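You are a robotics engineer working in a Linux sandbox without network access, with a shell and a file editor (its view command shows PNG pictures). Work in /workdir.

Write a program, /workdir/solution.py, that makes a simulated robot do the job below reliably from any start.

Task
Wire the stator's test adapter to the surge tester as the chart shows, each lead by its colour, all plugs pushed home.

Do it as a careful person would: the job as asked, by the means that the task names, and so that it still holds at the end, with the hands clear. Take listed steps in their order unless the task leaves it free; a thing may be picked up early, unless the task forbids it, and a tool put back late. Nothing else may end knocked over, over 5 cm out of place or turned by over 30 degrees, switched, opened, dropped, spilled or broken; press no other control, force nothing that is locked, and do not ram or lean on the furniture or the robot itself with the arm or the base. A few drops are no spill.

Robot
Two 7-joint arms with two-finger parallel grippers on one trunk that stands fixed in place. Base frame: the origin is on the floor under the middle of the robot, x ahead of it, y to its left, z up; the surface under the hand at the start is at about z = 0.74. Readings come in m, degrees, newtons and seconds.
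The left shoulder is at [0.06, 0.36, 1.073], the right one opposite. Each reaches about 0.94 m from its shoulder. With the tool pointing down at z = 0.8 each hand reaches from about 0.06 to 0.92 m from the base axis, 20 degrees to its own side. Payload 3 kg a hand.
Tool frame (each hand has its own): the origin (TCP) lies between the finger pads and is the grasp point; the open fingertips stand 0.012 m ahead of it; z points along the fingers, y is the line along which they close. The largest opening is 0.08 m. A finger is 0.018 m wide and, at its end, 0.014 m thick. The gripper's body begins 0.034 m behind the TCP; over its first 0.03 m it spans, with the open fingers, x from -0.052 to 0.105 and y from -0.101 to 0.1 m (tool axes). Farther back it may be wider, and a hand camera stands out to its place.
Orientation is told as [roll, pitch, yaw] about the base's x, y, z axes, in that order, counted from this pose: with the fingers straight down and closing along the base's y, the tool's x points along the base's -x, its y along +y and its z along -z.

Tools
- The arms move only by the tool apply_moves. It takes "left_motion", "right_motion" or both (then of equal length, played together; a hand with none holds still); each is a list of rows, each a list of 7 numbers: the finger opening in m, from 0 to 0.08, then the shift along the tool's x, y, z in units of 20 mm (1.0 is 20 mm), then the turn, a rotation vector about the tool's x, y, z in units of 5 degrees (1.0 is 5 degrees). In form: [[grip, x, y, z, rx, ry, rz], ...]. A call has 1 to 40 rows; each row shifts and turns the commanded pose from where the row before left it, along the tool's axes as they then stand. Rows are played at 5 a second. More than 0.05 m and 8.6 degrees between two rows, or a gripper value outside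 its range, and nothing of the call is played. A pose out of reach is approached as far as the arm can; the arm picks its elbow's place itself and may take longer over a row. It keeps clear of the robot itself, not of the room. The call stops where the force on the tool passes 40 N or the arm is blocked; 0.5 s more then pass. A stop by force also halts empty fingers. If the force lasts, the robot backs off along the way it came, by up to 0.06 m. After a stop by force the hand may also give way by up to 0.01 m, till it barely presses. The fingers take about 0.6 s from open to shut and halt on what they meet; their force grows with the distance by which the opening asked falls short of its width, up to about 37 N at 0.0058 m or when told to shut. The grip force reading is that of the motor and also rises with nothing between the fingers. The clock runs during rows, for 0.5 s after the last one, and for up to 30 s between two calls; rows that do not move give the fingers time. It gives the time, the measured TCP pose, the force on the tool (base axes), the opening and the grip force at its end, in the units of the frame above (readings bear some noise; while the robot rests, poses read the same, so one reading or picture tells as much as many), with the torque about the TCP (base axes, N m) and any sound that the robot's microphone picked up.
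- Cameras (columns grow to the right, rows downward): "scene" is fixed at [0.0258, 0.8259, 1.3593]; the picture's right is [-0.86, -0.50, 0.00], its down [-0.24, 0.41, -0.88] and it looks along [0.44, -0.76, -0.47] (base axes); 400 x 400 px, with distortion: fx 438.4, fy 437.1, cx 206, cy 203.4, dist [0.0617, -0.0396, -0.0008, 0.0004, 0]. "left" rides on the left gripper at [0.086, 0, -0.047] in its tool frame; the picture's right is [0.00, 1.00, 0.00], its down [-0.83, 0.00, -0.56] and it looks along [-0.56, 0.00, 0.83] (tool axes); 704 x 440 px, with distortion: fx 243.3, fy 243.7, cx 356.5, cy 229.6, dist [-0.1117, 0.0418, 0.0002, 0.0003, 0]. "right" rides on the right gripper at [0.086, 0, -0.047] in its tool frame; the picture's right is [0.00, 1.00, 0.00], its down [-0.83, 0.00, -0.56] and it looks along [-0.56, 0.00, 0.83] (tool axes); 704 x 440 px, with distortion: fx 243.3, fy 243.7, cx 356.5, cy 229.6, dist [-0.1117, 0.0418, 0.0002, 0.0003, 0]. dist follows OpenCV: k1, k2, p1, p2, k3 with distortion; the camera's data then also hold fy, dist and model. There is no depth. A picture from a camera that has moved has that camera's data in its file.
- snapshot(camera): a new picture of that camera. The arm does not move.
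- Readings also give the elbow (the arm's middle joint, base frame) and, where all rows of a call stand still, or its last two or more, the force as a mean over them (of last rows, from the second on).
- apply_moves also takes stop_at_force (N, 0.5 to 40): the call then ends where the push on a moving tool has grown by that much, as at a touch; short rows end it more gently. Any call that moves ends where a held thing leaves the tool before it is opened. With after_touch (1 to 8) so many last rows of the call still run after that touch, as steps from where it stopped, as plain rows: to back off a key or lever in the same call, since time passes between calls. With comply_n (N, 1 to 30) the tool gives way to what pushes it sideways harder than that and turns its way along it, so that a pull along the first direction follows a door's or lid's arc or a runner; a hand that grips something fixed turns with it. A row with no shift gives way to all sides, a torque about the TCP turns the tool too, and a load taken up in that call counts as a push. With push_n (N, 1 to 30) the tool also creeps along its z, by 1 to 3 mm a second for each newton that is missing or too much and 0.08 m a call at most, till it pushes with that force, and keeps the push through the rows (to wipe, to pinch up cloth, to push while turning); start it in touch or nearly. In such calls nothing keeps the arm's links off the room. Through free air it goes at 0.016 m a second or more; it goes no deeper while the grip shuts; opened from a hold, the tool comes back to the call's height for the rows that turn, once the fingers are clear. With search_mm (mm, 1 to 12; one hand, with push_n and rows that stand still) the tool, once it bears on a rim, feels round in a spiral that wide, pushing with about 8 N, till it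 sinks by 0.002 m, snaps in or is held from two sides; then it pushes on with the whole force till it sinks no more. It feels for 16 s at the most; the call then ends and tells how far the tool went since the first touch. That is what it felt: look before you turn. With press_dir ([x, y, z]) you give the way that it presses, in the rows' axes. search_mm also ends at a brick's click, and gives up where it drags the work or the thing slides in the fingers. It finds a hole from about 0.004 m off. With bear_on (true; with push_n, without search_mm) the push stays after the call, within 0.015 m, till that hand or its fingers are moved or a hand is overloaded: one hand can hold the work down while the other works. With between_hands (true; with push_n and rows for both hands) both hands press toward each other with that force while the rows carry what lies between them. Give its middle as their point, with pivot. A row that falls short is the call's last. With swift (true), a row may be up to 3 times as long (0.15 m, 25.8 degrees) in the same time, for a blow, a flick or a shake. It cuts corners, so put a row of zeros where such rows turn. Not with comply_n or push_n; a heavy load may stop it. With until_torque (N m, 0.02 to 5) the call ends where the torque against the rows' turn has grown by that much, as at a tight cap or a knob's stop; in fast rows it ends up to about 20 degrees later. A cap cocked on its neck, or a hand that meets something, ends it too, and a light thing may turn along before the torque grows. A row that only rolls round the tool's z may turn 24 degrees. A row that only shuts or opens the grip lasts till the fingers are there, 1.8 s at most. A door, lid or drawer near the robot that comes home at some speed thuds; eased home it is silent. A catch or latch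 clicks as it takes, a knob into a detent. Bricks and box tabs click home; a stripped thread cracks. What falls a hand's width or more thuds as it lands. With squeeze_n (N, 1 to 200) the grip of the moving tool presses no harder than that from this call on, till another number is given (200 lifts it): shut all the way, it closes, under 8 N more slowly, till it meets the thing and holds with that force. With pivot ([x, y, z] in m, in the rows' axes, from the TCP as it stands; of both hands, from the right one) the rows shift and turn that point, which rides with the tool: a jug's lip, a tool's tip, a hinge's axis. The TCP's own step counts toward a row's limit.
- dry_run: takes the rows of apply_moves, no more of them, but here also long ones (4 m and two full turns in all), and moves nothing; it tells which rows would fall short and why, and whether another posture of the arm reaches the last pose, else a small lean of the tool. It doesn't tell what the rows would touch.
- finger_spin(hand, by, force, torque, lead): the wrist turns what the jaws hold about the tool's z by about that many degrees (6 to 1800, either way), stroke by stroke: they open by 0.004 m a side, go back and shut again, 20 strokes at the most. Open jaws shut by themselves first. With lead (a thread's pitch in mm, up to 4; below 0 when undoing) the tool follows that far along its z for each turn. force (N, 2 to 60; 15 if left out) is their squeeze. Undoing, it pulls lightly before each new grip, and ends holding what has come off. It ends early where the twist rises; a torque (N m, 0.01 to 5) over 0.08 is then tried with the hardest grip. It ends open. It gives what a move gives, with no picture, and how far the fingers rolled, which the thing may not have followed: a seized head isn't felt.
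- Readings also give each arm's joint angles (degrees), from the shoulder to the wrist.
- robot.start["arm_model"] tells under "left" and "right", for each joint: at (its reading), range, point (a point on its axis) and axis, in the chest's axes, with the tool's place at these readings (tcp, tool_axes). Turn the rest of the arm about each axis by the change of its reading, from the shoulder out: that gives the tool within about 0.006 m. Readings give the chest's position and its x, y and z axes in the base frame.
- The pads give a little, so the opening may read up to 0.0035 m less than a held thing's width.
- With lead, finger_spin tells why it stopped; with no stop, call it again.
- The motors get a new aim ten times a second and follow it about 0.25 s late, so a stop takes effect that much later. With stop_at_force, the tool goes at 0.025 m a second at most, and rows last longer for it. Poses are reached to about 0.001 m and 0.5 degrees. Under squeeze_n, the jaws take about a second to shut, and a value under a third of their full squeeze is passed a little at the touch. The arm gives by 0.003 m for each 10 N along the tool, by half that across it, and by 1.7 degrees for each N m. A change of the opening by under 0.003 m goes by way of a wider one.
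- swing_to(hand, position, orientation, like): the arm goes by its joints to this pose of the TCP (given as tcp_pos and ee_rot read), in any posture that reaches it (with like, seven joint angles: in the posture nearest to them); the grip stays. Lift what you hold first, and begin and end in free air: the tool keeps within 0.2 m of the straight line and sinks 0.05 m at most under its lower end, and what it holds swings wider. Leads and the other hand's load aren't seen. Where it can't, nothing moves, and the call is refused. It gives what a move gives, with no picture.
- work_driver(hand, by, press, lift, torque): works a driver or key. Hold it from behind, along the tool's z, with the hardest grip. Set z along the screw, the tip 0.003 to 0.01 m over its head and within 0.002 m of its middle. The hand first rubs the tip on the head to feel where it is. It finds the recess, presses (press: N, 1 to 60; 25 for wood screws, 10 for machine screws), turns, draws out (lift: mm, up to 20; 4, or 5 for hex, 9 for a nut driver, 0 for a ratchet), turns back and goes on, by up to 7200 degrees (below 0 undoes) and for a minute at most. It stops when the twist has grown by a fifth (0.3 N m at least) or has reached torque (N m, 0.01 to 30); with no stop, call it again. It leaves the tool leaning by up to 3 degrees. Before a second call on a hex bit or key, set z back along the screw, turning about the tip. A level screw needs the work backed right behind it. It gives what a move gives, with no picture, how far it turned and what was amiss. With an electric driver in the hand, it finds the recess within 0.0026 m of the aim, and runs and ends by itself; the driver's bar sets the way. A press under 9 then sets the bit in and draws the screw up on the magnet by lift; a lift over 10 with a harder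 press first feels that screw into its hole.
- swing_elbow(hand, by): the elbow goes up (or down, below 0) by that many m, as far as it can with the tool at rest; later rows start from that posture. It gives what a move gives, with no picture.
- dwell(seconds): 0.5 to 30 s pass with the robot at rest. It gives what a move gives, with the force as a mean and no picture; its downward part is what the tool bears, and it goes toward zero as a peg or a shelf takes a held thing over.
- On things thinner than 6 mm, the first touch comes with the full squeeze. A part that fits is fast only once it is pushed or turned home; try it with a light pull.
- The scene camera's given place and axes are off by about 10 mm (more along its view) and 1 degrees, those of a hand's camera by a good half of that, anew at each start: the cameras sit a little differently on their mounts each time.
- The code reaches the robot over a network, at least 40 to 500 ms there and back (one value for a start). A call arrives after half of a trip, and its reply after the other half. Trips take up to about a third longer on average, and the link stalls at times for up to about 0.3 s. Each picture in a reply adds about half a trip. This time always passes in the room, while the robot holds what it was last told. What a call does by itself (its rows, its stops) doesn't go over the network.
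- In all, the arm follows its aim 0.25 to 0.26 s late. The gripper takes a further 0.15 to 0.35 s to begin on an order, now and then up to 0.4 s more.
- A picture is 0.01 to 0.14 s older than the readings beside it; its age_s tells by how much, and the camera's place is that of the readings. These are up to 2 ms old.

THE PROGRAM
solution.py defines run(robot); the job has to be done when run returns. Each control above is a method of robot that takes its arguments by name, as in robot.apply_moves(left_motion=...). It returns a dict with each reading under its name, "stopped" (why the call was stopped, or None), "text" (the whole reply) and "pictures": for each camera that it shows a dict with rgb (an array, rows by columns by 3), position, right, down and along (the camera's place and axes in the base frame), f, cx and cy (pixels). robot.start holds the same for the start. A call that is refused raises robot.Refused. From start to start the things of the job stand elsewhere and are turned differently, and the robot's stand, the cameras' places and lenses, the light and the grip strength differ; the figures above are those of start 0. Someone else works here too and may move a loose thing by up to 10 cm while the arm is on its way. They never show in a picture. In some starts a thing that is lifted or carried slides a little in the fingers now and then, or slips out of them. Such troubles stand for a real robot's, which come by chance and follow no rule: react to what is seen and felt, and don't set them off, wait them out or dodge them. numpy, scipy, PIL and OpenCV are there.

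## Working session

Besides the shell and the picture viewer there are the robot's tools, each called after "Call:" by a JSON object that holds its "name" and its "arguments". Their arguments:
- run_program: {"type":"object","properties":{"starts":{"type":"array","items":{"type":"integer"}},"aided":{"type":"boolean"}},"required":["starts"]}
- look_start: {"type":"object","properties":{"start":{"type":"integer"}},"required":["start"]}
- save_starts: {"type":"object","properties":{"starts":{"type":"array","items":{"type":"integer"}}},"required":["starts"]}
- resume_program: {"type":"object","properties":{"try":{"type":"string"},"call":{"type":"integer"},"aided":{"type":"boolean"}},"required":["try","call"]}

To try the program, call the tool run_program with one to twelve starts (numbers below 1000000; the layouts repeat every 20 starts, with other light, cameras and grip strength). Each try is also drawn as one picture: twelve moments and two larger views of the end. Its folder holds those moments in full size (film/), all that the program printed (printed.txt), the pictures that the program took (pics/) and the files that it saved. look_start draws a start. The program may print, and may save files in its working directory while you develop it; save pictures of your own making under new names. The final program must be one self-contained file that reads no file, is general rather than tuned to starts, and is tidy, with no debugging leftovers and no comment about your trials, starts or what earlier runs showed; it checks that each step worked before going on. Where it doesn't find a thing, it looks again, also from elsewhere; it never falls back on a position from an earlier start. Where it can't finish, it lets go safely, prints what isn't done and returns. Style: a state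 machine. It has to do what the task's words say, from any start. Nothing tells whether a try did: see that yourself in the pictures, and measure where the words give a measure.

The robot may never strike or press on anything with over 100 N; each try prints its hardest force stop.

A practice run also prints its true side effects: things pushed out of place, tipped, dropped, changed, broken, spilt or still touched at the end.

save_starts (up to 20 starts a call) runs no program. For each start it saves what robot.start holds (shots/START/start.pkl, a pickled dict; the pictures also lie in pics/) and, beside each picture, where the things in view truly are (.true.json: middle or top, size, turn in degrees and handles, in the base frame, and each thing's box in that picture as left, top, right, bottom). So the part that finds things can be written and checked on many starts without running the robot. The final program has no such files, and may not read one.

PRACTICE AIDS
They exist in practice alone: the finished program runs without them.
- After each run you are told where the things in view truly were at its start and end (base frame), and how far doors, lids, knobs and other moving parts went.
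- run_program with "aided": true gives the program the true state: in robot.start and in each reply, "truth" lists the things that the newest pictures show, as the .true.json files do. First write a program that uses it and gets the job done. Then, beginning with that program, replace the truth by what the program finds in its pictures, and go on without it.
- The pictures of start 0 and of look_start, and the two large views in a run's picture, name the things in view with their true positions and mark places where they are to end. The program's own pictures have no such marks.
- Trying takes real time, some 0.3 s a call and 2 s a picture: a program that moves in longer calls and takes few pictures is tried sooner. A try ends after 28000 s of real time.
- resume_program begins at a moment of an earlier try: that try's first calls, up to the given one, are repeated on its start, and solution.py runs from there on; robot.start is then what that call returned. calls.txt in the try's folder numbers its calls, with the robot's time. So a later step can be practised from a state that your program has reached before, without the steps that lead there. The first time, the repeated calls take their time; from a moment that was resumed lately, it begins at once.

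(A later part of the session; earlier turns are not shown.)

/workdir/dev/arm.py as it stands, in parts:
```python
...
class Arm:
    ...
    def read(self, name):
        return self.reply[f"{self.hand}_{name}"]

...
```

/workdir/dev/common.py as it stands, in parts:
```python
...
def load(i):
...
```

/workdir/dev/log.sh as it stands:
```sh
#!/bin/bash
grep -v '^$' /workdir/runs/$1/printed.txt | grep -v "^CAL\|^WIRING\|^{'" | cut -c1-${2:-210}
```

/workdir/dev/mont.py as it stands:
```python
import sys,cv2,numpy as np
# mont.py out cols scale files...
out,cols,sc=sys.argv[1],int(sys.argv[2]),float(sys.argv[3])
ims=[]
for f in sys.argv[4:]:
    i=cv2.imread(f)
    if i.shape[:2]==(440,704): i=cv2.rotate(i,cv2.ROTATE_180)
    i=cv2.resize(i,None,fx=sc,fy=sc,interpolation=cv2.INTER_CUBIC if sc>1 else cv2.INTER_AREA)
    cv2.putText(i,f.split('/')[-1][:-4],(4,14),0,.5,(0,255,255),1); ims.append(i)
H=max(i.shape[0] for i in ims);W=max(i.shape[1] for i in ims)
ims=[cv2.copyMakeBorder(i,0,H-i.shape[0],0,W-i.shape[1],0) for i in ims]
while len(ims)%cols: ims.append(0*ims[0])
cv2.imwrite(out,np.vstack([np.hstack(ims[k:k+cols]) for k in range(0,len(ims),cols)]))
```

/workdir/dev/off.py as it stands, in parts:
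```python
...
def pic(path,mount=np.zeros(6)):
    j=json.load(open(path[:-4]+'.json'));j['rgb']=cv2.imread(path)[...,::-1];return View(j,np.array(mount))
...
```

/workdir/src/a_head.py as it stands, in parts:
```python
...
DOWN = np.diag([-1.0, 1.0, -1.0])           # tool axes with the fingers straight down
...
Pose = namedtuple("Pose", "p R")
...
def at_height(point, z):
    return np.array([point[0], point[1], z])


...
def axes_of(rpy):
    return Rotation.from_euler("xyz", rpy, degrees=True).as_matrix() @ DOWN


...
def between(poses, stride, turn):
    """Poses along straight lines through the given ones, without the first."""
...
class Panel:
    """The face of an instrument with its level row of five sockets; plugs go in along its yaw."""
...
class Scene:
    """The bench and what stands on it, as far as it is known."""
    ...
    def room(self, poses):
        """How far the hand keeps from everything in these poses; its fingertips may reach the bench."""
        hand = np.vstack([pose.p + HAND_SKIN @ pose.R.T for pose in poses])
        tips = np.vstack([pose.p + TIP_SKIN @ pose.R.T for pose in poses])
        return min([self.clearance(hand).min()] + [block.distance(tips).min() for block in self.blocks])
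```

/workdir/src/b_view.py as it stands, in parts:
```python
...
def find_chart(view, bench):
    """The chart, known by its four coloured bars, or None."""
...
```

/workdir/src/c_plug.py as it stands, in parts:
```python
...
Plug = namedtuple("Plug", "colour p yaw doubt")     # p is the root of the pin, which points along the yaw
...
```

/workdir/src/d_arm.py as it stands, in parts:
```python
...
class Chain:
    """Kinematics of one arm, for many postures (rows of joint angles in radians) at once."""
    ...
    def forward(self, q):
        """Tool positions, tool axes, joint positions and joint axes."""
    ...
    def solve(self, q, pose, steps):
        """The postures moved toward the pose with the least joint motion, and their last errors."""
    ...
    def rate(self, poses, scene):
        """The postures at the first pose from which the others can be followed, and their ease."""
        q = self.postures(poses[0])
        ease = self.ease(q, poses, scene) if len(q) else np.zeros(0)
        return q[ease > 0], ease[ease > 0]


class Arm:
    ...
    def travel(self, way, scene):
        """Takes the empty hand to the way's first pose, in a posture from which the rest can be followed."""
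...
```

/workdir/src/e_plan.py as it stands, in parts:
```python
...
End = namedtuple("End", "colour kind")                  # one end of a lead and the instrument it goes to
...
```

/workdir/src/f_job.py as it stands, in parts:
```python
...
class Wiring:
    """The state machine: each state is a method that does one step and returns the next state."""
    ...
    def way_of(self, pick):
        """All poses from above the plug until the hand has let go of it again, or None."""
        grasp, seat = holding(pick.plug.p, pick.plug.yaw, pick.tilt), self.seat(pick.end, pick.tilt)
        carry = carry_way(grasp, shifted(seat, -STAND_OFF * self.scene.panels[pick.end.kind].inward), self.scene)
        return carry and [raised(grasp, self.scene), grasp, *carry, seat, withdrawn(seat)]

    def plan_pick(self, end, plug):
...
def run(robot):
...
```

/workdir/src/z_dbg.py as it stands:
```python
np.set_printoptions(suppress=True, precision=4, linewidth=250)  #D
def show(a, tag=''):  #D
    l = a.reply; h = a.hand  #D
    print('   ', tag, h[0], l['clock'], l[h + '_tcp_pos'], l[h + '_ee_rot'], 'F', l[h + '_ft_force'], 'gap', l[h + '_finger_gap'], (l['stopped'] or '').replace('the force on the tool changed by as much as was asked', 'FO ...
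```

```bash
cd /workdir && dev/log.sh 019_start37 400 | grep -v "^left\|^chest\|grip"; python3 dev/mont.py /tmp/m.png 2 1 runs/019_start37/pics/*.png
```

```text
clock: 74.1
right_tcp_pos: [0.6667, -0.1071, 0.8443]
right_ee_rot: [0.0, -33.9, -0.2]
right_ft_force: [0.6, -1.0, -0.1]
right_wrist_torque: [-0.01, 0.0, -0.02]
right_finger_gap: 0.0001
right_joint angles: [-104.5, -51.4, 133.6, 112.8, 79.5, 9.3, -27.4]
right_elbow: [0.191, -0.0994, 1.2273]
right joints allow a turn about the tool's z of: [140.0, -300.0]
room 0.003601261969540498 0.003101672083521148
True
clock: 80.2
right_tcp_pos: [0.6652, -0.1057, 0.7735]
right_ee_rot: [0.1, -33.9, -0.3]
right_ft_force: [-0.8, 1.0, 0.5]
right_wrist_torque: [0.05, -0.01, -0.01]
right_finger_gap: 0.0001
right_joint angles: [-108.3, -60.5, 138.6, 105.7, 94.7, 7.8, -37.8]
right_elbow: [0.2093, -0.0874, 1.1735]
right joints allow a turn about the tool's z of: [160.0, -180.0]
```

View /tmp/m.png

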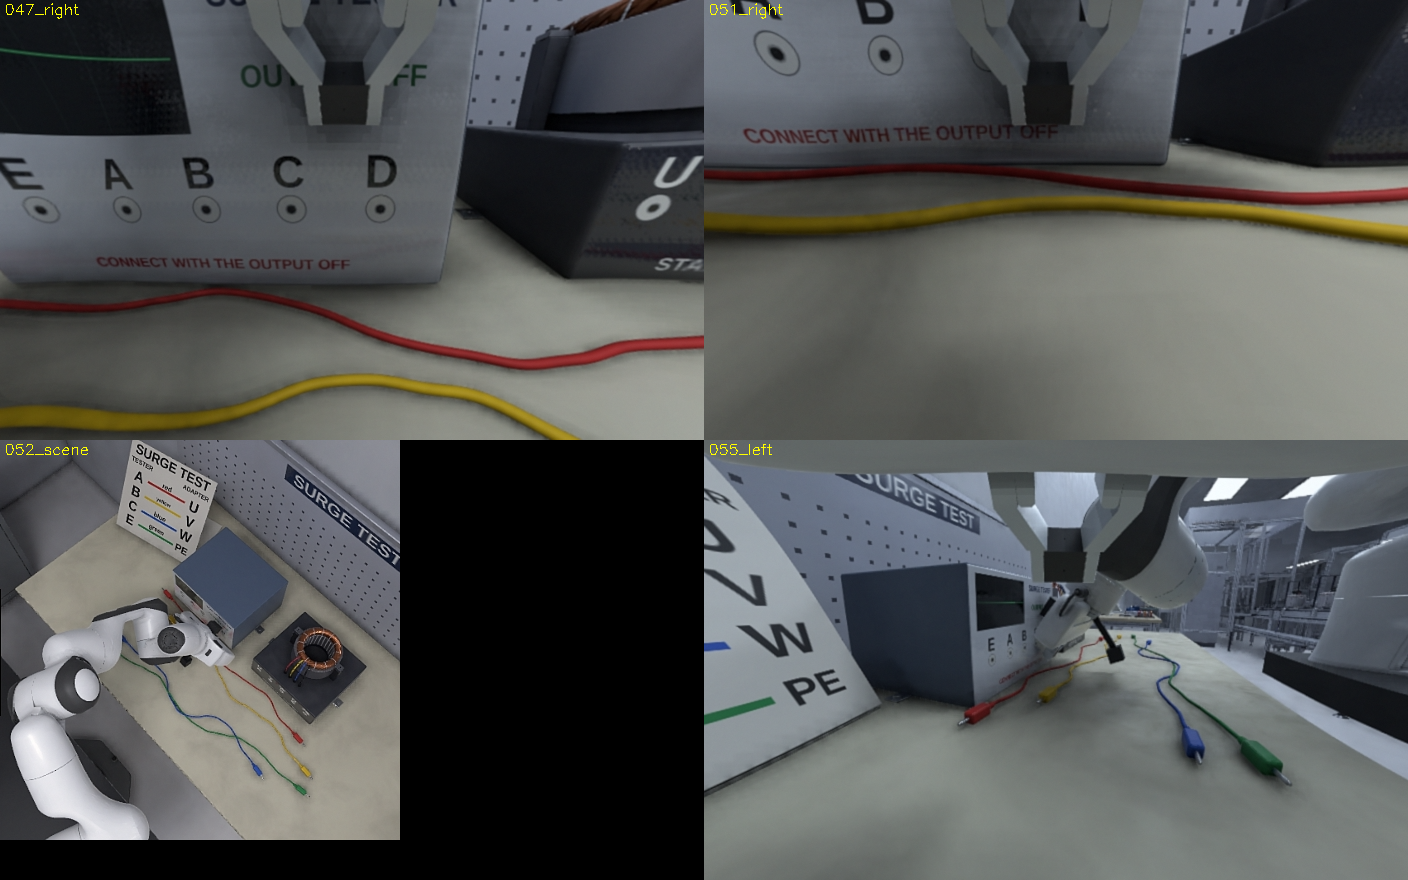

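```bash
cd /workdir && ls dev; grep -a "reach\|{" runs/019_start37/printed.txt | cut -c1-600; cat > dev/fake.py <<'E'
exec(open('dev/off.py').read())
import re
array=np.array
class Fake:
    class Refused(Exception): pass
    def __init__(s,start):
        s.start=start;s.r={k:v for k,v in start.items()};s.r['stopped']=None;s.r['text']='';s.ch={h:Chain(start,h) for h in('left','right')};s.log=[]
    def set(s,h,q):
        p,R=s.ch[h].forward(q)[:2];s.r=dict(s.r)
        s.r[h+'_joint angles']=np.degrees(q[0]).tolist();s.r[h+'_tcp_pos']=p[0].tolist();s.r[h+'_ee_rot']=Rotation.from_matrix(R[0]@DOWN).as_euler('xyz',degrees=True).tolist();return s.r
    def sim(s,h,rows):
        q=np.radians([s.r[h+'_joint angles']]);p=np.array(s.r[h+'_tcp_pos']);R=axes_of(s.r[h+'_ee_rot']);c=s.ch[h]
        for r in rows:
            P=Pose(p+R@np.array(r[1:4])*.02,R@Rotation.from_rotvec(np.array(r[4:])*5,degrees=True).as_matrix())
            for x in between([Pose(p,R),P],0.02,5):
                q2,e=c.solve(q,x,4)
                if e[0]>2e-3 or (q2[0]<c.limits[:,0]).any() or (q2[0]>c.limits[:,1]).any() or q2[0,3]>np.radians(165): return q,False
                q=q2
            p,R=P
        return q,True
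    def apply_moves(s,**k):
        h='left' if 'left_motion' in k else 'right';q,ok=s.sim(h,k[h+'_motion']);s.log.append('m%d'%len(k[h+'_motion'])+'' if ok else 'mX');return s.set(h,q)
    def dry_run(s,**k):
        h='left' if 'left_motion' in k else 'right';return {'text':'every row is in reach' if s.sim(h,k[h+'_motion'])[1] else 'would fall short'}
    def swing_to(s,hand,position,orientation,like):
        s.log.append('S');return s.set(hand,np.radians([like]))
def from_run(run):
    txt=open(f'runs/{run}/printed.txt').read().split('\n')
    m,P=[eval(x) for x in re.findall(r'\{.*?\}',[l for l in txt if l.startswith('CAL')][-1])]
    P={k:Panel(k,*v) for k,v in P.items()}
    for f in sorted(glob.glob(f'runs/{run}/pics/*_left.png'))[1:9]:
        c=find_chart(pic(f,m['left']),P['tester'].centre[2]-.05)
        if c: break
    F=Fake(pickle.load(open('shots/%d/start.pkl'%(int(run.split('start')[1])%20),'rb')));J=Wiring(F);J.scene=Scene(P,c)
    J.wiring=eval([l for l in txt if l.startswith('WIRING')][-1][7:])
    for a in J.arms: a.mount=m[a.hand]
    return J,F
E
cat > /tmp/t.py <<'E'
exec(open('dev/fake.py').read())
J,F=from_run('016_start30')
pl=Plug('yellow',np.array([0.574,0.305,0.7465]),78,0);e=End('yellow','tester')
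k=J.plan_pick(e,pl)[1];way=J.way_of(k);a=k.arm;S=J.scene
print(a.hand,[round(S.room([p]),3) for p in way])
above=Pose(at_height(way[0].p,S.bench+.24),way[0].R);print('above',S.room([above]))
for en in([above,way[0]],[way[0]]):
    q,ea=a.chain.rate(en+way[1:],S);print(np.degrees(q).round(),ea.round())
print(a.travel(way,S),F.log)
E
python3 /tmp/t.py
```

```text
arm.py
base.py
chart.py
cm.py
common.py
crop.py
dbg.py
held.py
kin.py
log.sh
mont.py
off.py
plug.py
resume.py
so.py
t1.py
t10.py
t11.py
t12.py
t13.py
t14.py
t15.py
t16.py
t17.py
t18.py
t19.py
t2.py
t20.py
t21.py
t22.py
t23.py
t3.py
t4.py
t5.py
t6.py
t7.py
t8.py
t9.py
vis.py
{'stopped': None, 'text': 'every row is in reach', 'every row is in reach': ''}
left [np.float64(0.027), np.float64(0.016), np.float64(0.027), np.float64(0.062), np.float64(0.03), np.float64(0.029), np.float64(0.005), np.float64(0.046)]
above 0.10451737452650593
[[-88. -13. 103. 131. -21.  50. 107.]
 [-94.  -9. 110. 131. -25.  51. 111.]
 [-81. -82.  84. 127.  58.  72.  53.]
 [-79. -54.  91. 130.  32.  54.  69.]
 [-79. -48.  91. 131.  26.  51.  74.]
 [-79. -47.  92. 131.  24.  51.  75.]
 [-79. -49.  91. 130.  28.  52.  73.]
 [-80. -37.  93. 131.  12.  48.  84.]
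 [-84. -18.  98. 131. -13.  48. 102.]
 [-86. -15. 101. 131. -18.  49. 105.]
 [ 70.   5. -54. 130. -30.  53. 114.]
 [ 68.   5. -52. 130. -30.  53. 114.]
 [ 74.   6. -58. 130. -29.  53. 113.]
 [ 84.   8. -68. 131. -26.  51. 111.]
 [ 80.   7. -64. 130. -28.  52. 112.]
 [ 76.   6. -60. 130. -29.  52. 113.]
 [ 78.   7. -62. 130. -28.  52. 113.]
 [ 91.  12. -75. 131. -22.  50. 108.]
 [ 88.  10. -73. 131. -24.  51. 110.]
 [ 96.  18. -81. 131. -14.  48. 103.]
 [ 99.  25. -85. 132.  -4.  47.  95.]
 [100.  32. -86. 132.   6.  47.  88.]
 [101.  39. -87. 131.  15.  48.  82.]
 [100.  30. -86. 132.   3.  47.  90.]
 [101.  47. -88. 131.  25.  51.  75.]
 [101.  49. -89. 130.  27.  52.  73.]
 [101.  51. -89. 130.  30.  53.  71.]
 [101.  53. -89. 130.  31.  53.  70.]
 [100.  65. -91. 129.  44.  60.  62.]
 [100.  72. -93. 128.  50.  65.  58.]
 [100.  74. -94. 128.  52.  66.  56.]
 [ 99.  80. -95. 127.  56.  70.  54.]
 [ 98.  87. -97. 127.  62.  76.  51.]] [20. 19. 22. 21. 24. 24. 23. 23. 20. 20. 22. 21. 22. 25. 24. 23. 23. 28. 27. 32. 39. 40. 40. 40. 39. 39. 39. 39. 36. 31. 29. 24. 17.]
[[-84. -79. 103. 128.  64.  56.  58.]
 [ 61.  27. -45. 133. -18.  32. 112.]
 [ 63.  27. -47. 133. -16.  32. 111.]
 [ 65.  29. -49. 133. -13.  32. 108.]
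 [ 69.  31. -52. 133.  -7.  31. 104.]
 [ 74.  34. -56. 133.   1.  31.  99.]
 [ 67.  29. -50. 133. -11.  31. 107.]
 [ 75.  36. -58. 133.   4.  31.  96.]
 [ 77.  38. -59. 133.   8.  31.  94.]
 [ 83.  46. -64. 132.  24.  33.  83.]
 [ 80.  41. -61. 133.  14.  32.  90.]
 [ 81.  42. -62. 133.  17.  32.  87.]
 [ 87.  52. -67. 132.  34.  36.  76.]
 [ 88.  54. -68. 131.  37.  38.  74.]
 [ 89.  57. -69. 131.  42.  40.  71.]
 [ 90.  59. -70. 130.  44.  41.  69.]
 [ 95.  74. -76. 129.  60.  52.  60.]
 [ 92.  64. -72. 130.  50.  44.  66.]
 [ 95.  77. -76. 128.  62.  54.  59.]
 [ 96.  79. -77. 128.  65.  56.  58.]] [28. 22. 24. 26. 30. 35. 28. 38. 40. 40. 40. 40. 39. 39. 39. 38. 32. 38. 30. 28.]
True ['S', 'm6']
```

```bash
cd /workdir && cat build.sh && wc -l src/*.py && cat src/a_head.py src/d_arm.py
```

```text
#!/bin/bash
cd /workdir
if [ "$1" = final ]; then cat src/[a-f]_*.py | grep -v '#D$' > solution.py; else cat src/[a-f]_*.py src/z_dbg.py > solution.py; fi
python3 -c "import ast;ast.parse(open('solution.py').read())"
  169 src/a_head.py
  246 src/b_view.py
  148 src/c_plug.py
  188 src/d_arm.py
  111 src/e_plan.py
  522 src/f_job.py
    4 src/z_dbg.py
 1388 total
"""Wires the stator's test adapter to the surge tester as the wiring chart shows.

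The job is a state machine (class Wiring). It finds the two rows of sockets, calibrates the hand
cameras on them and reads the chart. Then it looks over the bench, draws leads away from the
instruments where the hand has no room, and plugs in one plug after the other. Lengths are in
metres, angles in degrees and places in the base frame unless said otherwise.
"""
import itertools
from collections import Counter, namedtuple
from functools import cached_property

import cv2
import numpy as np
from scipy.optimize import least_squares
from scipy.spatial.transform import Rotation

UP = np.array([0.0, 0.0, 1.0])
DOWN = np.diag([-1.0, 1.0, -1.0])           # tool axes with the fingers straight down
CAMERA = np.array([0.086, 0.0, -0.047])     # the hand camera in the tool frame
USUAL_BENCH = 0.74                          # until the sockets tell the height
SOCKET_HEIGHT, SOCKET_PITCH = 0.05, 0.045
PLUG_HALF, PLUG_BODY, PLUG_PIN = 0.0065, 0.03, 0.014
LEAD_COLOURS = {"red": (358, 0.1, 0.58), "yellow": (48, 0.15, 0.64),    # hue, faintest and full saturation
                "green": (146, 0.06, 0.44), "blue": (225, 0.16, 0.61)}
INSTRUMENTS = ("tester", "adapter")


# ---------------------------------------------------------------- geometry

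Pose = namedtuple("Pose", "p R")


def unit(v):
    return v / np.linalg.norm(v, axis=-1, keepdims=True)


def heading(yaw):
    return np.array([np.cos(np.radians(yaw)), np.sin(np.radians(yaw)), 0.0])


def yaw_of(v):
    return float(np.degrees(np.arctan2(v[1], v[0])))


def wrapped(angle):
    return (angle + 180) % 360 - 180


def at_height(point, z):
    return np.array([point[0], point[1], z])


def grid(origin, right, down, columns, rows):
    return origin + np.asarray(columns)[None, :, None] * right + np.asarray(rows)[:, None, None] * down


def axes_of(rpy):
    return Rotation.from_euler("xyz", rpy, degrees=True).as_matrix() @ DOWN


def aimed(position, yaw, tilt, roll=0.0):
    """Hand pose with the fingers tilted from straight down toward the yaw, the camera behind them."""
    return Pose(np.array(position, float), axes_of([roll, -tilt, yaw]))


def watching(target, distance, yaw, tilt, roll=0.0):
    """Hand pose whose camera has the target ahead of it, well clear of the fingers."""
    axes = axes_of([roll, -tilt, yaw])
    dip = np.radians(52 - tilt)
    return Pose(target - distance * (np.cos(dip) * heading(yaw) - np.sin(dip) * UP) - axes @ CAMERA, axes)


def shifted(pose, shift):
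    return Pose(pose.p + shift, pose.R)


def between(poses, stride, turn):
    """Poses along straight lines through the given ones, without the first."""
    out = []
    for a, b in zip(poses, poses[1:]):
        spin = Rotation.from_matrix(b.R @ a.R.T).as_rotvec()
        count = int(np.ceil(max(np.linalg.norm(b.p - a.p) / stride, np.degrees(np.linalg.norm(spin)) / turn, 1e-6)))
        out += [Pose(a.p + (b.p - a.p) * t, Rotation.from_rotvec(spin * t).as_matrix() @ a.R)
                for t in np.arange(1, count + 1) / count]
    return out


def box_skin(low, high, spacing=0.016):
    """Points on the surface of a box."""
    ticks = [np.linspace(a, b, int(np.ceil((b - a) / spacing)) + 1) for a, b in zip(low, high)]
    points = np.stack(np.meshgrid(*ticks), axis=-1).reshape(-1, 3)
    return points[(np.isclose(points, low) | np.isclose(points, high)).any(axis=1)]


HAND_SKIN = np.vstack([                                         # all but the fingertips, in the tool frame
    box_skin([-0.021, -0.102, -0.05], [0.021, 0.102, -0.034]),
    box_skin([-0.028, -0.104, -0.13], [0.028, 0.104, -0.05]),
    box_skin([-0.052, -0.016, -0.085], [-0.028, 0.016, -0.048]),
    box_skin([0.072, -0.014, -0.08], [0.094, 0.014, -0.05]),
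    box_skin([0.094, -0.014, -0.08], [0.106, 0.014, -0.06]),
    box_skin([-0.042, -0.045, -0.25], [0.042, 0.045, -0.105], 0.03),
    box_skin([-0.01, -0.035, -0.034], [0.01, 0.035, -0.015])])
TIP_SKIN = box_skin([-0.009, -0.026, -0.015], [0.009, 0.026, 0.012])


class Block(namedtuple("Block", "centre axes half")):
    """A box that stands in the way."""

    def distance(self, points):
        out = abs((points - self.centre) @ self.axes) - self.half
        return np.linalg.norm(np.maximum(out, 0), axis=-1) + np.minimum(out.max(axis=-1), 0)

    def hides(self, eye, points):
        start, way = (eye - self.centre) @ self.axes, (points - eye) @ self.axes + 1e-12
        a, b = (-self.half - start) / way, (self.half - start) / way
        near, far = np.minimum(a, b).max(axis=-1), np.maximum(a, b).min(axis=-1)
        return (near < far) & (near < 1) & (far > 0)


class Panel:
    """The face of an instrument with its level row of five sockets; plugs go in along its yaw."""

    BOXES = {"tester": [(0.262, 0.0, 0.24, 0.162)],             # width, front, back, top
             "adapter": [(0.238, 0.0, 0.24, 0.087), (0.17, 0.04, 0.22, 0.2), (0.08, 0.022, 0.1, 0.19)]}

    def __init__(self, kind, centre, yaw):
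        self.kind, self.centre, self.yaw = kind, np.array(centre, float), float(yaw)
        self.inward, self.right = heading(yaw), heading(yaw - 90)
        self.sockets = self.centre + SOCKET_PITCH * np.arange(-2, 3)[:, None] * self.right

    def blocks(self):
        axes = np.column_stack([self.inward, self.right, UP])
        return [Block(self.centre + axes @ [(front + back) / 2, 0, top / 2 - SOCKET_HEIGHT], axes,
                      np.array([back - front, width, top]) / 2) for width, front, back, top in self.BOXES[self.kind]]


class Chart:
    """The sloping face of the wiring chart, with its four rows from the top down."""

    def __init__(self, foot, yaw, colours=()):
        self.colours = colours
        self.right, self.slope = heading(yaw - 90), 0.866 * UP + 0.5 * heading(yaw)
        self.rows = foot + (0.202 - 0.0513 * np.arange(4))[:, None] * self.slope
        self.bars = self.rows[:, None] + np.outer([-0.068, 0.068], self.right)
        behind = np.cross(self.slope, self.right)
        self.block = Block(foot + 0.153 * self.slope + 0.04 * behind,
                           np.column_stack([behind, self.right, self.slope]), np.array([0.042, 0.152, 0.156]))


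class Scene:
    """The bench and what stands on it, as far as it is known."""

    def __init__(self, panels, chart=None):
        self.panels, self.chart = panels, chart
        self.bench = np.mean([panel.centre[2] - SOCKET_HEIGHT for panel in panels.values()] or [USUAL_BENCH])
        self.blocks = [block for panel in panels.values() for block in panel.blocks()]
        if chart:
            self.blocks.append(chart.block)

    def clearance(self, points):
        return np.min([points[..., 2] - self.bench] + [block.distance(points) for block in self.blocks], axis=0)

    def room(self, poses):
        """How far the hand keeps from everything in these poses; its fingertips may reach the bench."""
        hand = np.vstack([pose.p + HAND_SKIN @ pose.R.T for pose in poses])
        tips = np.vstack([pose.p + TIP_SKIN @ pose.R.T for pose in poses])
        return min([self.clearance(hand).min()] + [block.distance(tips).min() for block in self.blocks])


# ---------------------------------------------------------------- the arms

class Chain:
    """Kinematics of one arm, for many postures (rows of joint angles in radians) at once."""

    def __init__(self, start, hand):
        model = start["arm_model"][hand]
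        chest, axes = np.array(start["chest position"]), np.array(start["chest axes"])
        self.rest, self.limits = np.radians(model["at"]), np.radians(model["range"])
        self.points = chest + np.array(model["point"]) @ axes
        self.axes = unit(np.array(model["axis"]) @ axes)
        self.tool = Pose(chest + np.array(model["tcp"]) @ axes, (np.array(model["tool_axes"]) @ axes).T)
        self.skews = [np.cross(np.eye(3), axis) for axis in self.axes]
        self.shoulder = self.points[0]

    def forward(self, q):
        """Tool positions, tool axes, joint positions and joint axes."""
        R, t, points, axes = np.tile(np.eye(3), (len(q), 1, 1)), np.zeros((len(q), 3)), [], []
        for i, skew in enumerate(self.skews):
            points.append(R @ self.points[i] + t)
            axes.append(R @ self.axes[i])
            angle = (q[:, i] - self.rest[i])[:, None, None]
            R = R @ (np.eye(3) + np.sin(angle) * skew + (1 - np.cos(angle)) * (skew @ skew))
            t = points[-1] - R @ self.points[i]
        return R @ self.tool.p + t, R @ self.tool.R, np.stack(points, 1), np.stack(axes, 1)

    def solve(self, q, pose, steps):
        """The postures moved toward the pose with the least joint motion, and their last errors."""
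        for _ in range(steps):
            p, R, points, axes = self.forward(q)
            error = np.hstack([pose.p - p, Rotation.from_matrix(pose.R @ R.transpose(0, 2, 1)).as_rotvec()])
            jacobian = np.concatenate([np.cross(axes, p[:, None] - points), axes], axis=2)
            gram = jacobian.transpose(0, 2, 1) @ jacobian + 1e-5 * np.eye(6)
            change = (jacobian @ np.linalg.solve(gram, error[..., None]))[..., 0]
            q = q + change * np.minimum(1, 0.4 / np.maximum(abs(change).max(axis=1, keepdims=True), 1e-9))
        return q, abs(error).max(axis=1)

    def margin(self, q):
        """Degrees to the nearest joint limit or to a stretched elbow."""
        limit = np.degrees(np.minimum(q - self.limits[:, 0], self.limits[:, 1] - q).min(axis=1))
        return np.minimum(limit, np.degrees(q[:, 3]) - 27)

    def postures(self, pose):
        """Different postures with the elbow up that reach the pose."""
        low, high = np.radians([[-100, 0, -80, 60, -120, 0, -190], [100, 70, 80, 160, 120, 70, 100]])
        q, error = self.solve(np.random.default_rng(0).uniform(low, high, (160, 7)), pose, 30)
        middle = self.limits.mean(axis=1)
        q = (q - middle + np.pi) % (2 * np.pi) - np.pi + middle
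        q = q[(error < 1e-3) & (self.margin(q) > 3) & (abs(q[:, 2]) < np.radians(115))
              & (self.forward(q)[2][:, 3, 2] > self.shoulder[2])]
        return q[np.unique(np.round(q / 0.2), axis=0, return_index=True)[1]]

    def link_room(self, q, scene):
        """How far the forearm and the wrist keep from everything."""
        points = self.forward(q)[2]
        elbow, wrist = points[:, 3], points[:, 4]
        return scene.clearance(np.stack([elbow, (elbow + wrist) / 2, wrist], axis=1)).min(axis=1) - 0.09

    def ease(self, q, poses, scene):
        """How easily each posture follows the poses, from 0 (not at all) to about 40."""
        margin, effort = np.minimum(self.margin(q) + 3, 25), np.zeros(len(q))
        for pose in between(poses, 0.02, 5):
            moved, error = self.solve(q, pose, 3)
            effort = np.maximum(effort, np.degrees(abs(moved - q).max(axis=1)))
            fails = (error > 2e-3) | (effort > 20) | (self.link_room(moved, scene) < 0)
            margin = np.where(fails, 0, np.minimum(margin, self.margin(moved)))
            q = moved
            if not (margin > 3).any():
                break
        return np.where(margin > 3, margin + 20 - effort, 0)

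    def rate(self, poses, scene):
        """The postures at the first pose from which the others can be followed, and their ease."""
        q = self.postures(poses[0])
        ease = self.ease(q, poses, scene) if len(q) else np.zeros(0)
        return q[ease > 0], ease[ease > 0]


class Arm:
    """One arm. Its rows are worked out from the measured pose, so that errors do not add up."""

    def __init__(self, robot, hand):
        self.robot, self.hand, self.reply = robot, hand, robot.start
        self.side = 1 if hand == "left" else -1
        self.chain = Chain(robot.start, hand)
        self.opening = float(np.clip(self.gap(), 0, 0.08))
        self.mount = np.zeros(6)

    def pose(self):
        return Pose(np.array(self.reply[f"{self.hand}_tcp_pos"]), axes_of(self.reply[f"{self.hand}_ee_rot"]))

    def joints(self):
        return np.radians([self.reply[f"{self.hand}_joint angles"]])

    def gap(self):
        return self.reply[f"{self.hand}_finger_gap"]

    def heard(self, sound):
        return any(line.startswith("heard") and sound in line for line in self.reply["text"].splitlines())

    def look(self):
        return View(self.robot.snapshot(camera=self.hand)["pictures"][self.hand], self.mount)

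    def play(self, rows, **options):
        self.reply = self.robot.apply_moves(**{f"{self.hand}_motion": rows}, **options)
        return self.reply["stopped"]

    def still(self, count):
        return [[self.opening] + [0.0] * 6] * count

    def jaws(self, opening):
        self.opening = float(opening)
        self.play(self.still(3))

    def rows(self, poses):
        out = []
        for a, b in zip([self.pose(), *poses], poses):
            shift, spin = a.R.T @ (b.p - a.p), Rotation.from_matrix(a.R.T @ b.R).as_rotvec(degrees=True)
            out.append([self.opening, *(shift / 0.02).tolist(), *(spin / 5).tolist()])
        return out

    def move(self, *poses, stride=0.03, turn=7.0, **options):
        """Goes through the poses in straight lines; tells whether it arrived."""
        rows = self.rows(between([self.pose(), *poses], stride, turn)) + self.still(1)
        stopped = any(self.play(rows[i:i + 40], **options) for i in range(0, len(rows), 40))
        return not stopped and self.is_at(poses[-1])

    def is_at(self, pose):
        now = self.pose()
        return np.linalg.norm(now.p - pose.p) < 0.008 and Rotation.from_matrix(now.R @ pose.R.T).magnitude() < np.radians(3)

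    def swing(self, pose, posture):
        rpy = Rotation.from_matrix(pose.R @ DOWN).as_euler("xyz", degrees=True)
        try:
            self.reply = self.robot.swing_to(hand=self.hand, position=pose.p.tolist(), orientation=rpy.tolist(),
                                             like=np.degrees(posture).tolist())
        except self.robot.Refused:
            return False
        return not self.reply["stopped"] and self.is_at(pose)

    def swing_is_clear(self, posture, scene):
        q = self.joints() + np.linspace(0, 1, 24)[:, None] * (posture - self.joints())
        p, R = self.chain.forward(q)[:2]
        along = unit(p[-1] - p[0] + 1e-9)
        nearest = p[0] + np.clip((p - p[0]) @ along, 0, np.linalg.norm(p[-1] - p[0]))[:, None] * along
        poses = [Pose(*pair) for pair in zip(p, R)]
        return (np.linalg.norm(p - nearest, axis=1).max() < 0.17
                and p[:, 2].min() > max(min(p[0, 2], p[-1, 2]) - 0.04, scene.bench + 0.09)
                and self.chain.link_room(q, scene).min() > 0.01 and scene.room(poses) > 0.03)

    def line_is_clear(self, poses, scene):
        least = min(0.03, scene.room([self.pose(), poses[-1]]) - 0.003)
        return scene.room(between([self.pose(), *poses], 0.02, 7)) > least

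    def travel(self, way, scene):
        """Takes the empty hand to the way's first pose, in a posture from which the rest can be followed."""
        above = Pose(at_height(way[0].p, max(way[0].p[2] + 0.03, scene.bench + 0.24)), way[0].R)
        entries = [(entry, *self.chain.rate(entry + way[1:], scene)) for entry in ([above, way[0]], [way[0]])]
        best = max(ease.max(initial=0) for _, _, ease in entries)
        if best == 0 or scene.room(way[:1]) < 0.005:
            return False
        for attempt in range(3):
            enough = (0.6, 0.4, 0)[attempt] * best
            for entry, _, _ in entries[::-1]:
                if (self.chain.ease(self.joints(), [self.pose(), *entry, *way[1:]], scene)[0] > enough
                        and self.line_is_clear(entry, scene) and self.move(*entry)):
                    return True
            for entry, postures, ease in entries:
                cost = 0.08 * np.degrees(abs(postures - self.joints()).max(axis=1)) - ease
                for i in np.argsort(cost)[:8]:
                    if (ease[i] > enough and self.swing_is_clear(postures[i], scene)
                            and self.swing(entry[0], postures[i])):
                        return len(entry) == 1 or self.move(entry[1])
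            self.straighten(scene, 0.3 + 0.1 * attempt)
        return False

    def straighten(self, scene, height):
        """Takes the hand up and into an easy, upright posture at a height over the bench."""
        up = shifted(self.pose(), UP * np.clip(scene.bench + 0.22 - self.pose().p[2], 0, 0.2))
        if self.line_is_clear([up], scene):
            self.move(up)
        yaw = np.clip(yaw_of(self.pose().p - self.chain.shoulder), -30, 30)
        hub = aimed(at_height(self.chain.shoulder + 0.42 * heading(yaw), scene.bench + height), yaw, 0)
        postures = self.chain.postures(hub)
        cost = abs(postures[:, [2, 4]]).sum(axis=1) + 0.3 * abs(postures - self.joints()).max(axis=1)
        return any(self.swing_is_clear(q, scene) and self.swing(hub, q) for q in postures[np.argsort(cost)])
```

```bash
cd /workdir && cat src/e_plan.py
```

```text
# ---------------------------------------------------------------- planning

GRIP_BACK = 0.028           # from the root of the pin back to the TCP
TIP_LIFT = 0.0015           # of the fingertips over the bench
CARRY_HEIGHT = 0.105        # of the TCP over the bench
STAND_OFF = 0.024           # of the plug's body from the panel before it goes in
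PICK_OPENING = 0.023
FINGER_ZONE = (-0.039, -0.013, 0.027)                   # back, front and half width, from the root of the pin
TILTS = {"tester": (28,), "adapter": (20, 10, 28)}      # the hand fits before the tall tester only well tilted
SWEEP_CLEAR = 0.15          # from the panels, where a swept lead is left
DRAG = 0.032                # how far a plug is drawn aside

End = namedtuple("End", "colour kind")                  # one end of a lead and the instrument it goes to
Pick = namedtuple("Pick", "arm end plug tilt")          # plug is None if it already sticks in its socket
Stroke = namedtuple("Stroke", "arm end way")            # a sweep or a drag with the shut fingertips


def tip_drop(tilt):
    """How far the lowest edge of the fingertips is under the TCP."""
    return 0.012 * np.cos(np.radians(tilt)) + 0.009 * np.sin(np.radians(tilt))


def holding(root, yaw, tilt):
    """Hand pose that holds a level plug with the root of its pin at this place."""
    return aimed(root - GRIP_BACK * heading(yaw) + UP * (tip_drop(tilt) + TIP_LIFT - PLUG_HALF), yaw, tilt)


def raised(pose, scene):
    return Pose(at_height(pose.p, scene.bench + CARRY_HEIGHT), pose.R)


def withdrawn(pose):
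    """The pose reached by drawing the hand back along its fingers."""
    return shifted(pose, -0.07 * pose.R[:, 2])


def carry_way(start, goal, scene):
    """Poses that lift a plug, turn it clear of the instruments and lower it at the goal; None if there is no room."""
    lifted, over = raised(start, scene), raised(goal, scene)
    inward = scene.panels["tester"].inward
    middle = (lifted.p + over.p) / 2
    for back in (0, 0.025, 0.05, 0.08, 0.12):
        way = [lifted, Pose(middle - back * inward, goal.R), over, goal]
        if scene.room(between(way[:3], 0.015, 6)) > min(0.015, scene.room([lifted, over]) - 0.003):
            return way
    return None


def blockers(plug, plugs):
    """The other plugs that lie where the fingers have to go down beside this one."""
    return [other for other in plugs
            if other is not plug and count_within(footprint(other), plug.p, plug.yaw, *FINGER_ZONE)]


def other_cables(plug, cables):
    return np.vstack([cells for colour, cells in cables.items() if colour != plug.colour])


def crowding(plug, cables):
    """How much of other leads lies on the plug or where the fingers have to go."""
    others = other_cables(plug, cables)
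    return (count_within(others, plug.p, plug.yaw, *FINGER_ZONE)
            + 2 * count_within(others, plug.p, plug.yaw, -0.045, PLUG_PIN, 0.007))


def sweep_ways(plug, cables, scene):
    """Ways for the shut fingers to hook a lead near its plug and draw it away from the instruments, best first."""
    panel, others = scene.panels["tester"], other_cables(plug, cables)
    own = cables[plug.colour]
    reach = np.linalg.norm((own - plug.p)[:, :2], axis=1)

    def low(point, tilt):
        return aimed(at_height(point, scene.bench + tip_drop(tilt) + TIP_LIFT), panel.yaw, tilt)

    for distance in (0.08, 0.065, *np.arange(0.095, 0.45, 0.015)):
        near = own[abs(reach - distance) < 0.014]
        if len(near) < 10:
            continue
        hook = np.median(near, axis=0)
        hook += panel.inward * np.percentile((near - hook) @ panel.inward, 85)
        starts = (low(hook + behind * panel.inward, tilt)
                  for behind, tilt in ((0.009, 30), (0.006, 30), (0.005, 34), (0.003, 34), (0.015, 30), (0.022, 30)))
        for start in starts:
            if (count_within(others, start.p, panel.yaw, -0.004, 0.006, 0.016) == 0
                    and scene.room([start, raised(start, scene)]) > 0.003):
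                length = max(SWEEP_CLEAR - (panel.centre - start.p) @ panel.inward, 0.06)
                stop = low(start.p - length * panel.inward, 15)
                yield [raised(start, scene), start, stop, raised(stop, scene)]
                break


def drag_ways(plug, plugs, scene):
    """Ways for the shut fingertips to bear on a plug's far edge and draw it aside, each with the plug as it will lie."""
    middle, tilt = plug.p - PLUG_BODY / 2 * heading(plug.yaw), 28
    for yaw in (plug.yaw + 90, plug.yaw - 90):
        start = aimed(middle + 0.006 * heading(yaw) + UP * (PLUG_HALF + tip_drop(tilt)), yaw, tilt)
        stop = shifted(start, -DRAG * heading(yaw))
        way = [raised(start, scene), start, stop, raised(stop, scene)]
        lane = [count_within(footprint(other), middle, yaw, -DRAG - 0.004, 0, 0.026) for other in plugs if other is not plug]
        if not any(lane) and scene.room(way) > 0.004:
            yield way, plug._replace(p=plug.p - DRAG * heading(yaw))


def easiest(arms, way, scene):
    """The arm that best follows a way and its ease, 0 if none can; reaching across counts against an arm."""
    rated = [(arm.chain.rate(way, scene)[1].max(initial=0)
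              / (1 + 3 * max(max(-arm.side * pose.p[1] for pose in way) - 0.1, 0)), arm) for arm in arms]
    ease, arm = max(rated, key=lambda pair: pair[0])
    return arm, ease
```

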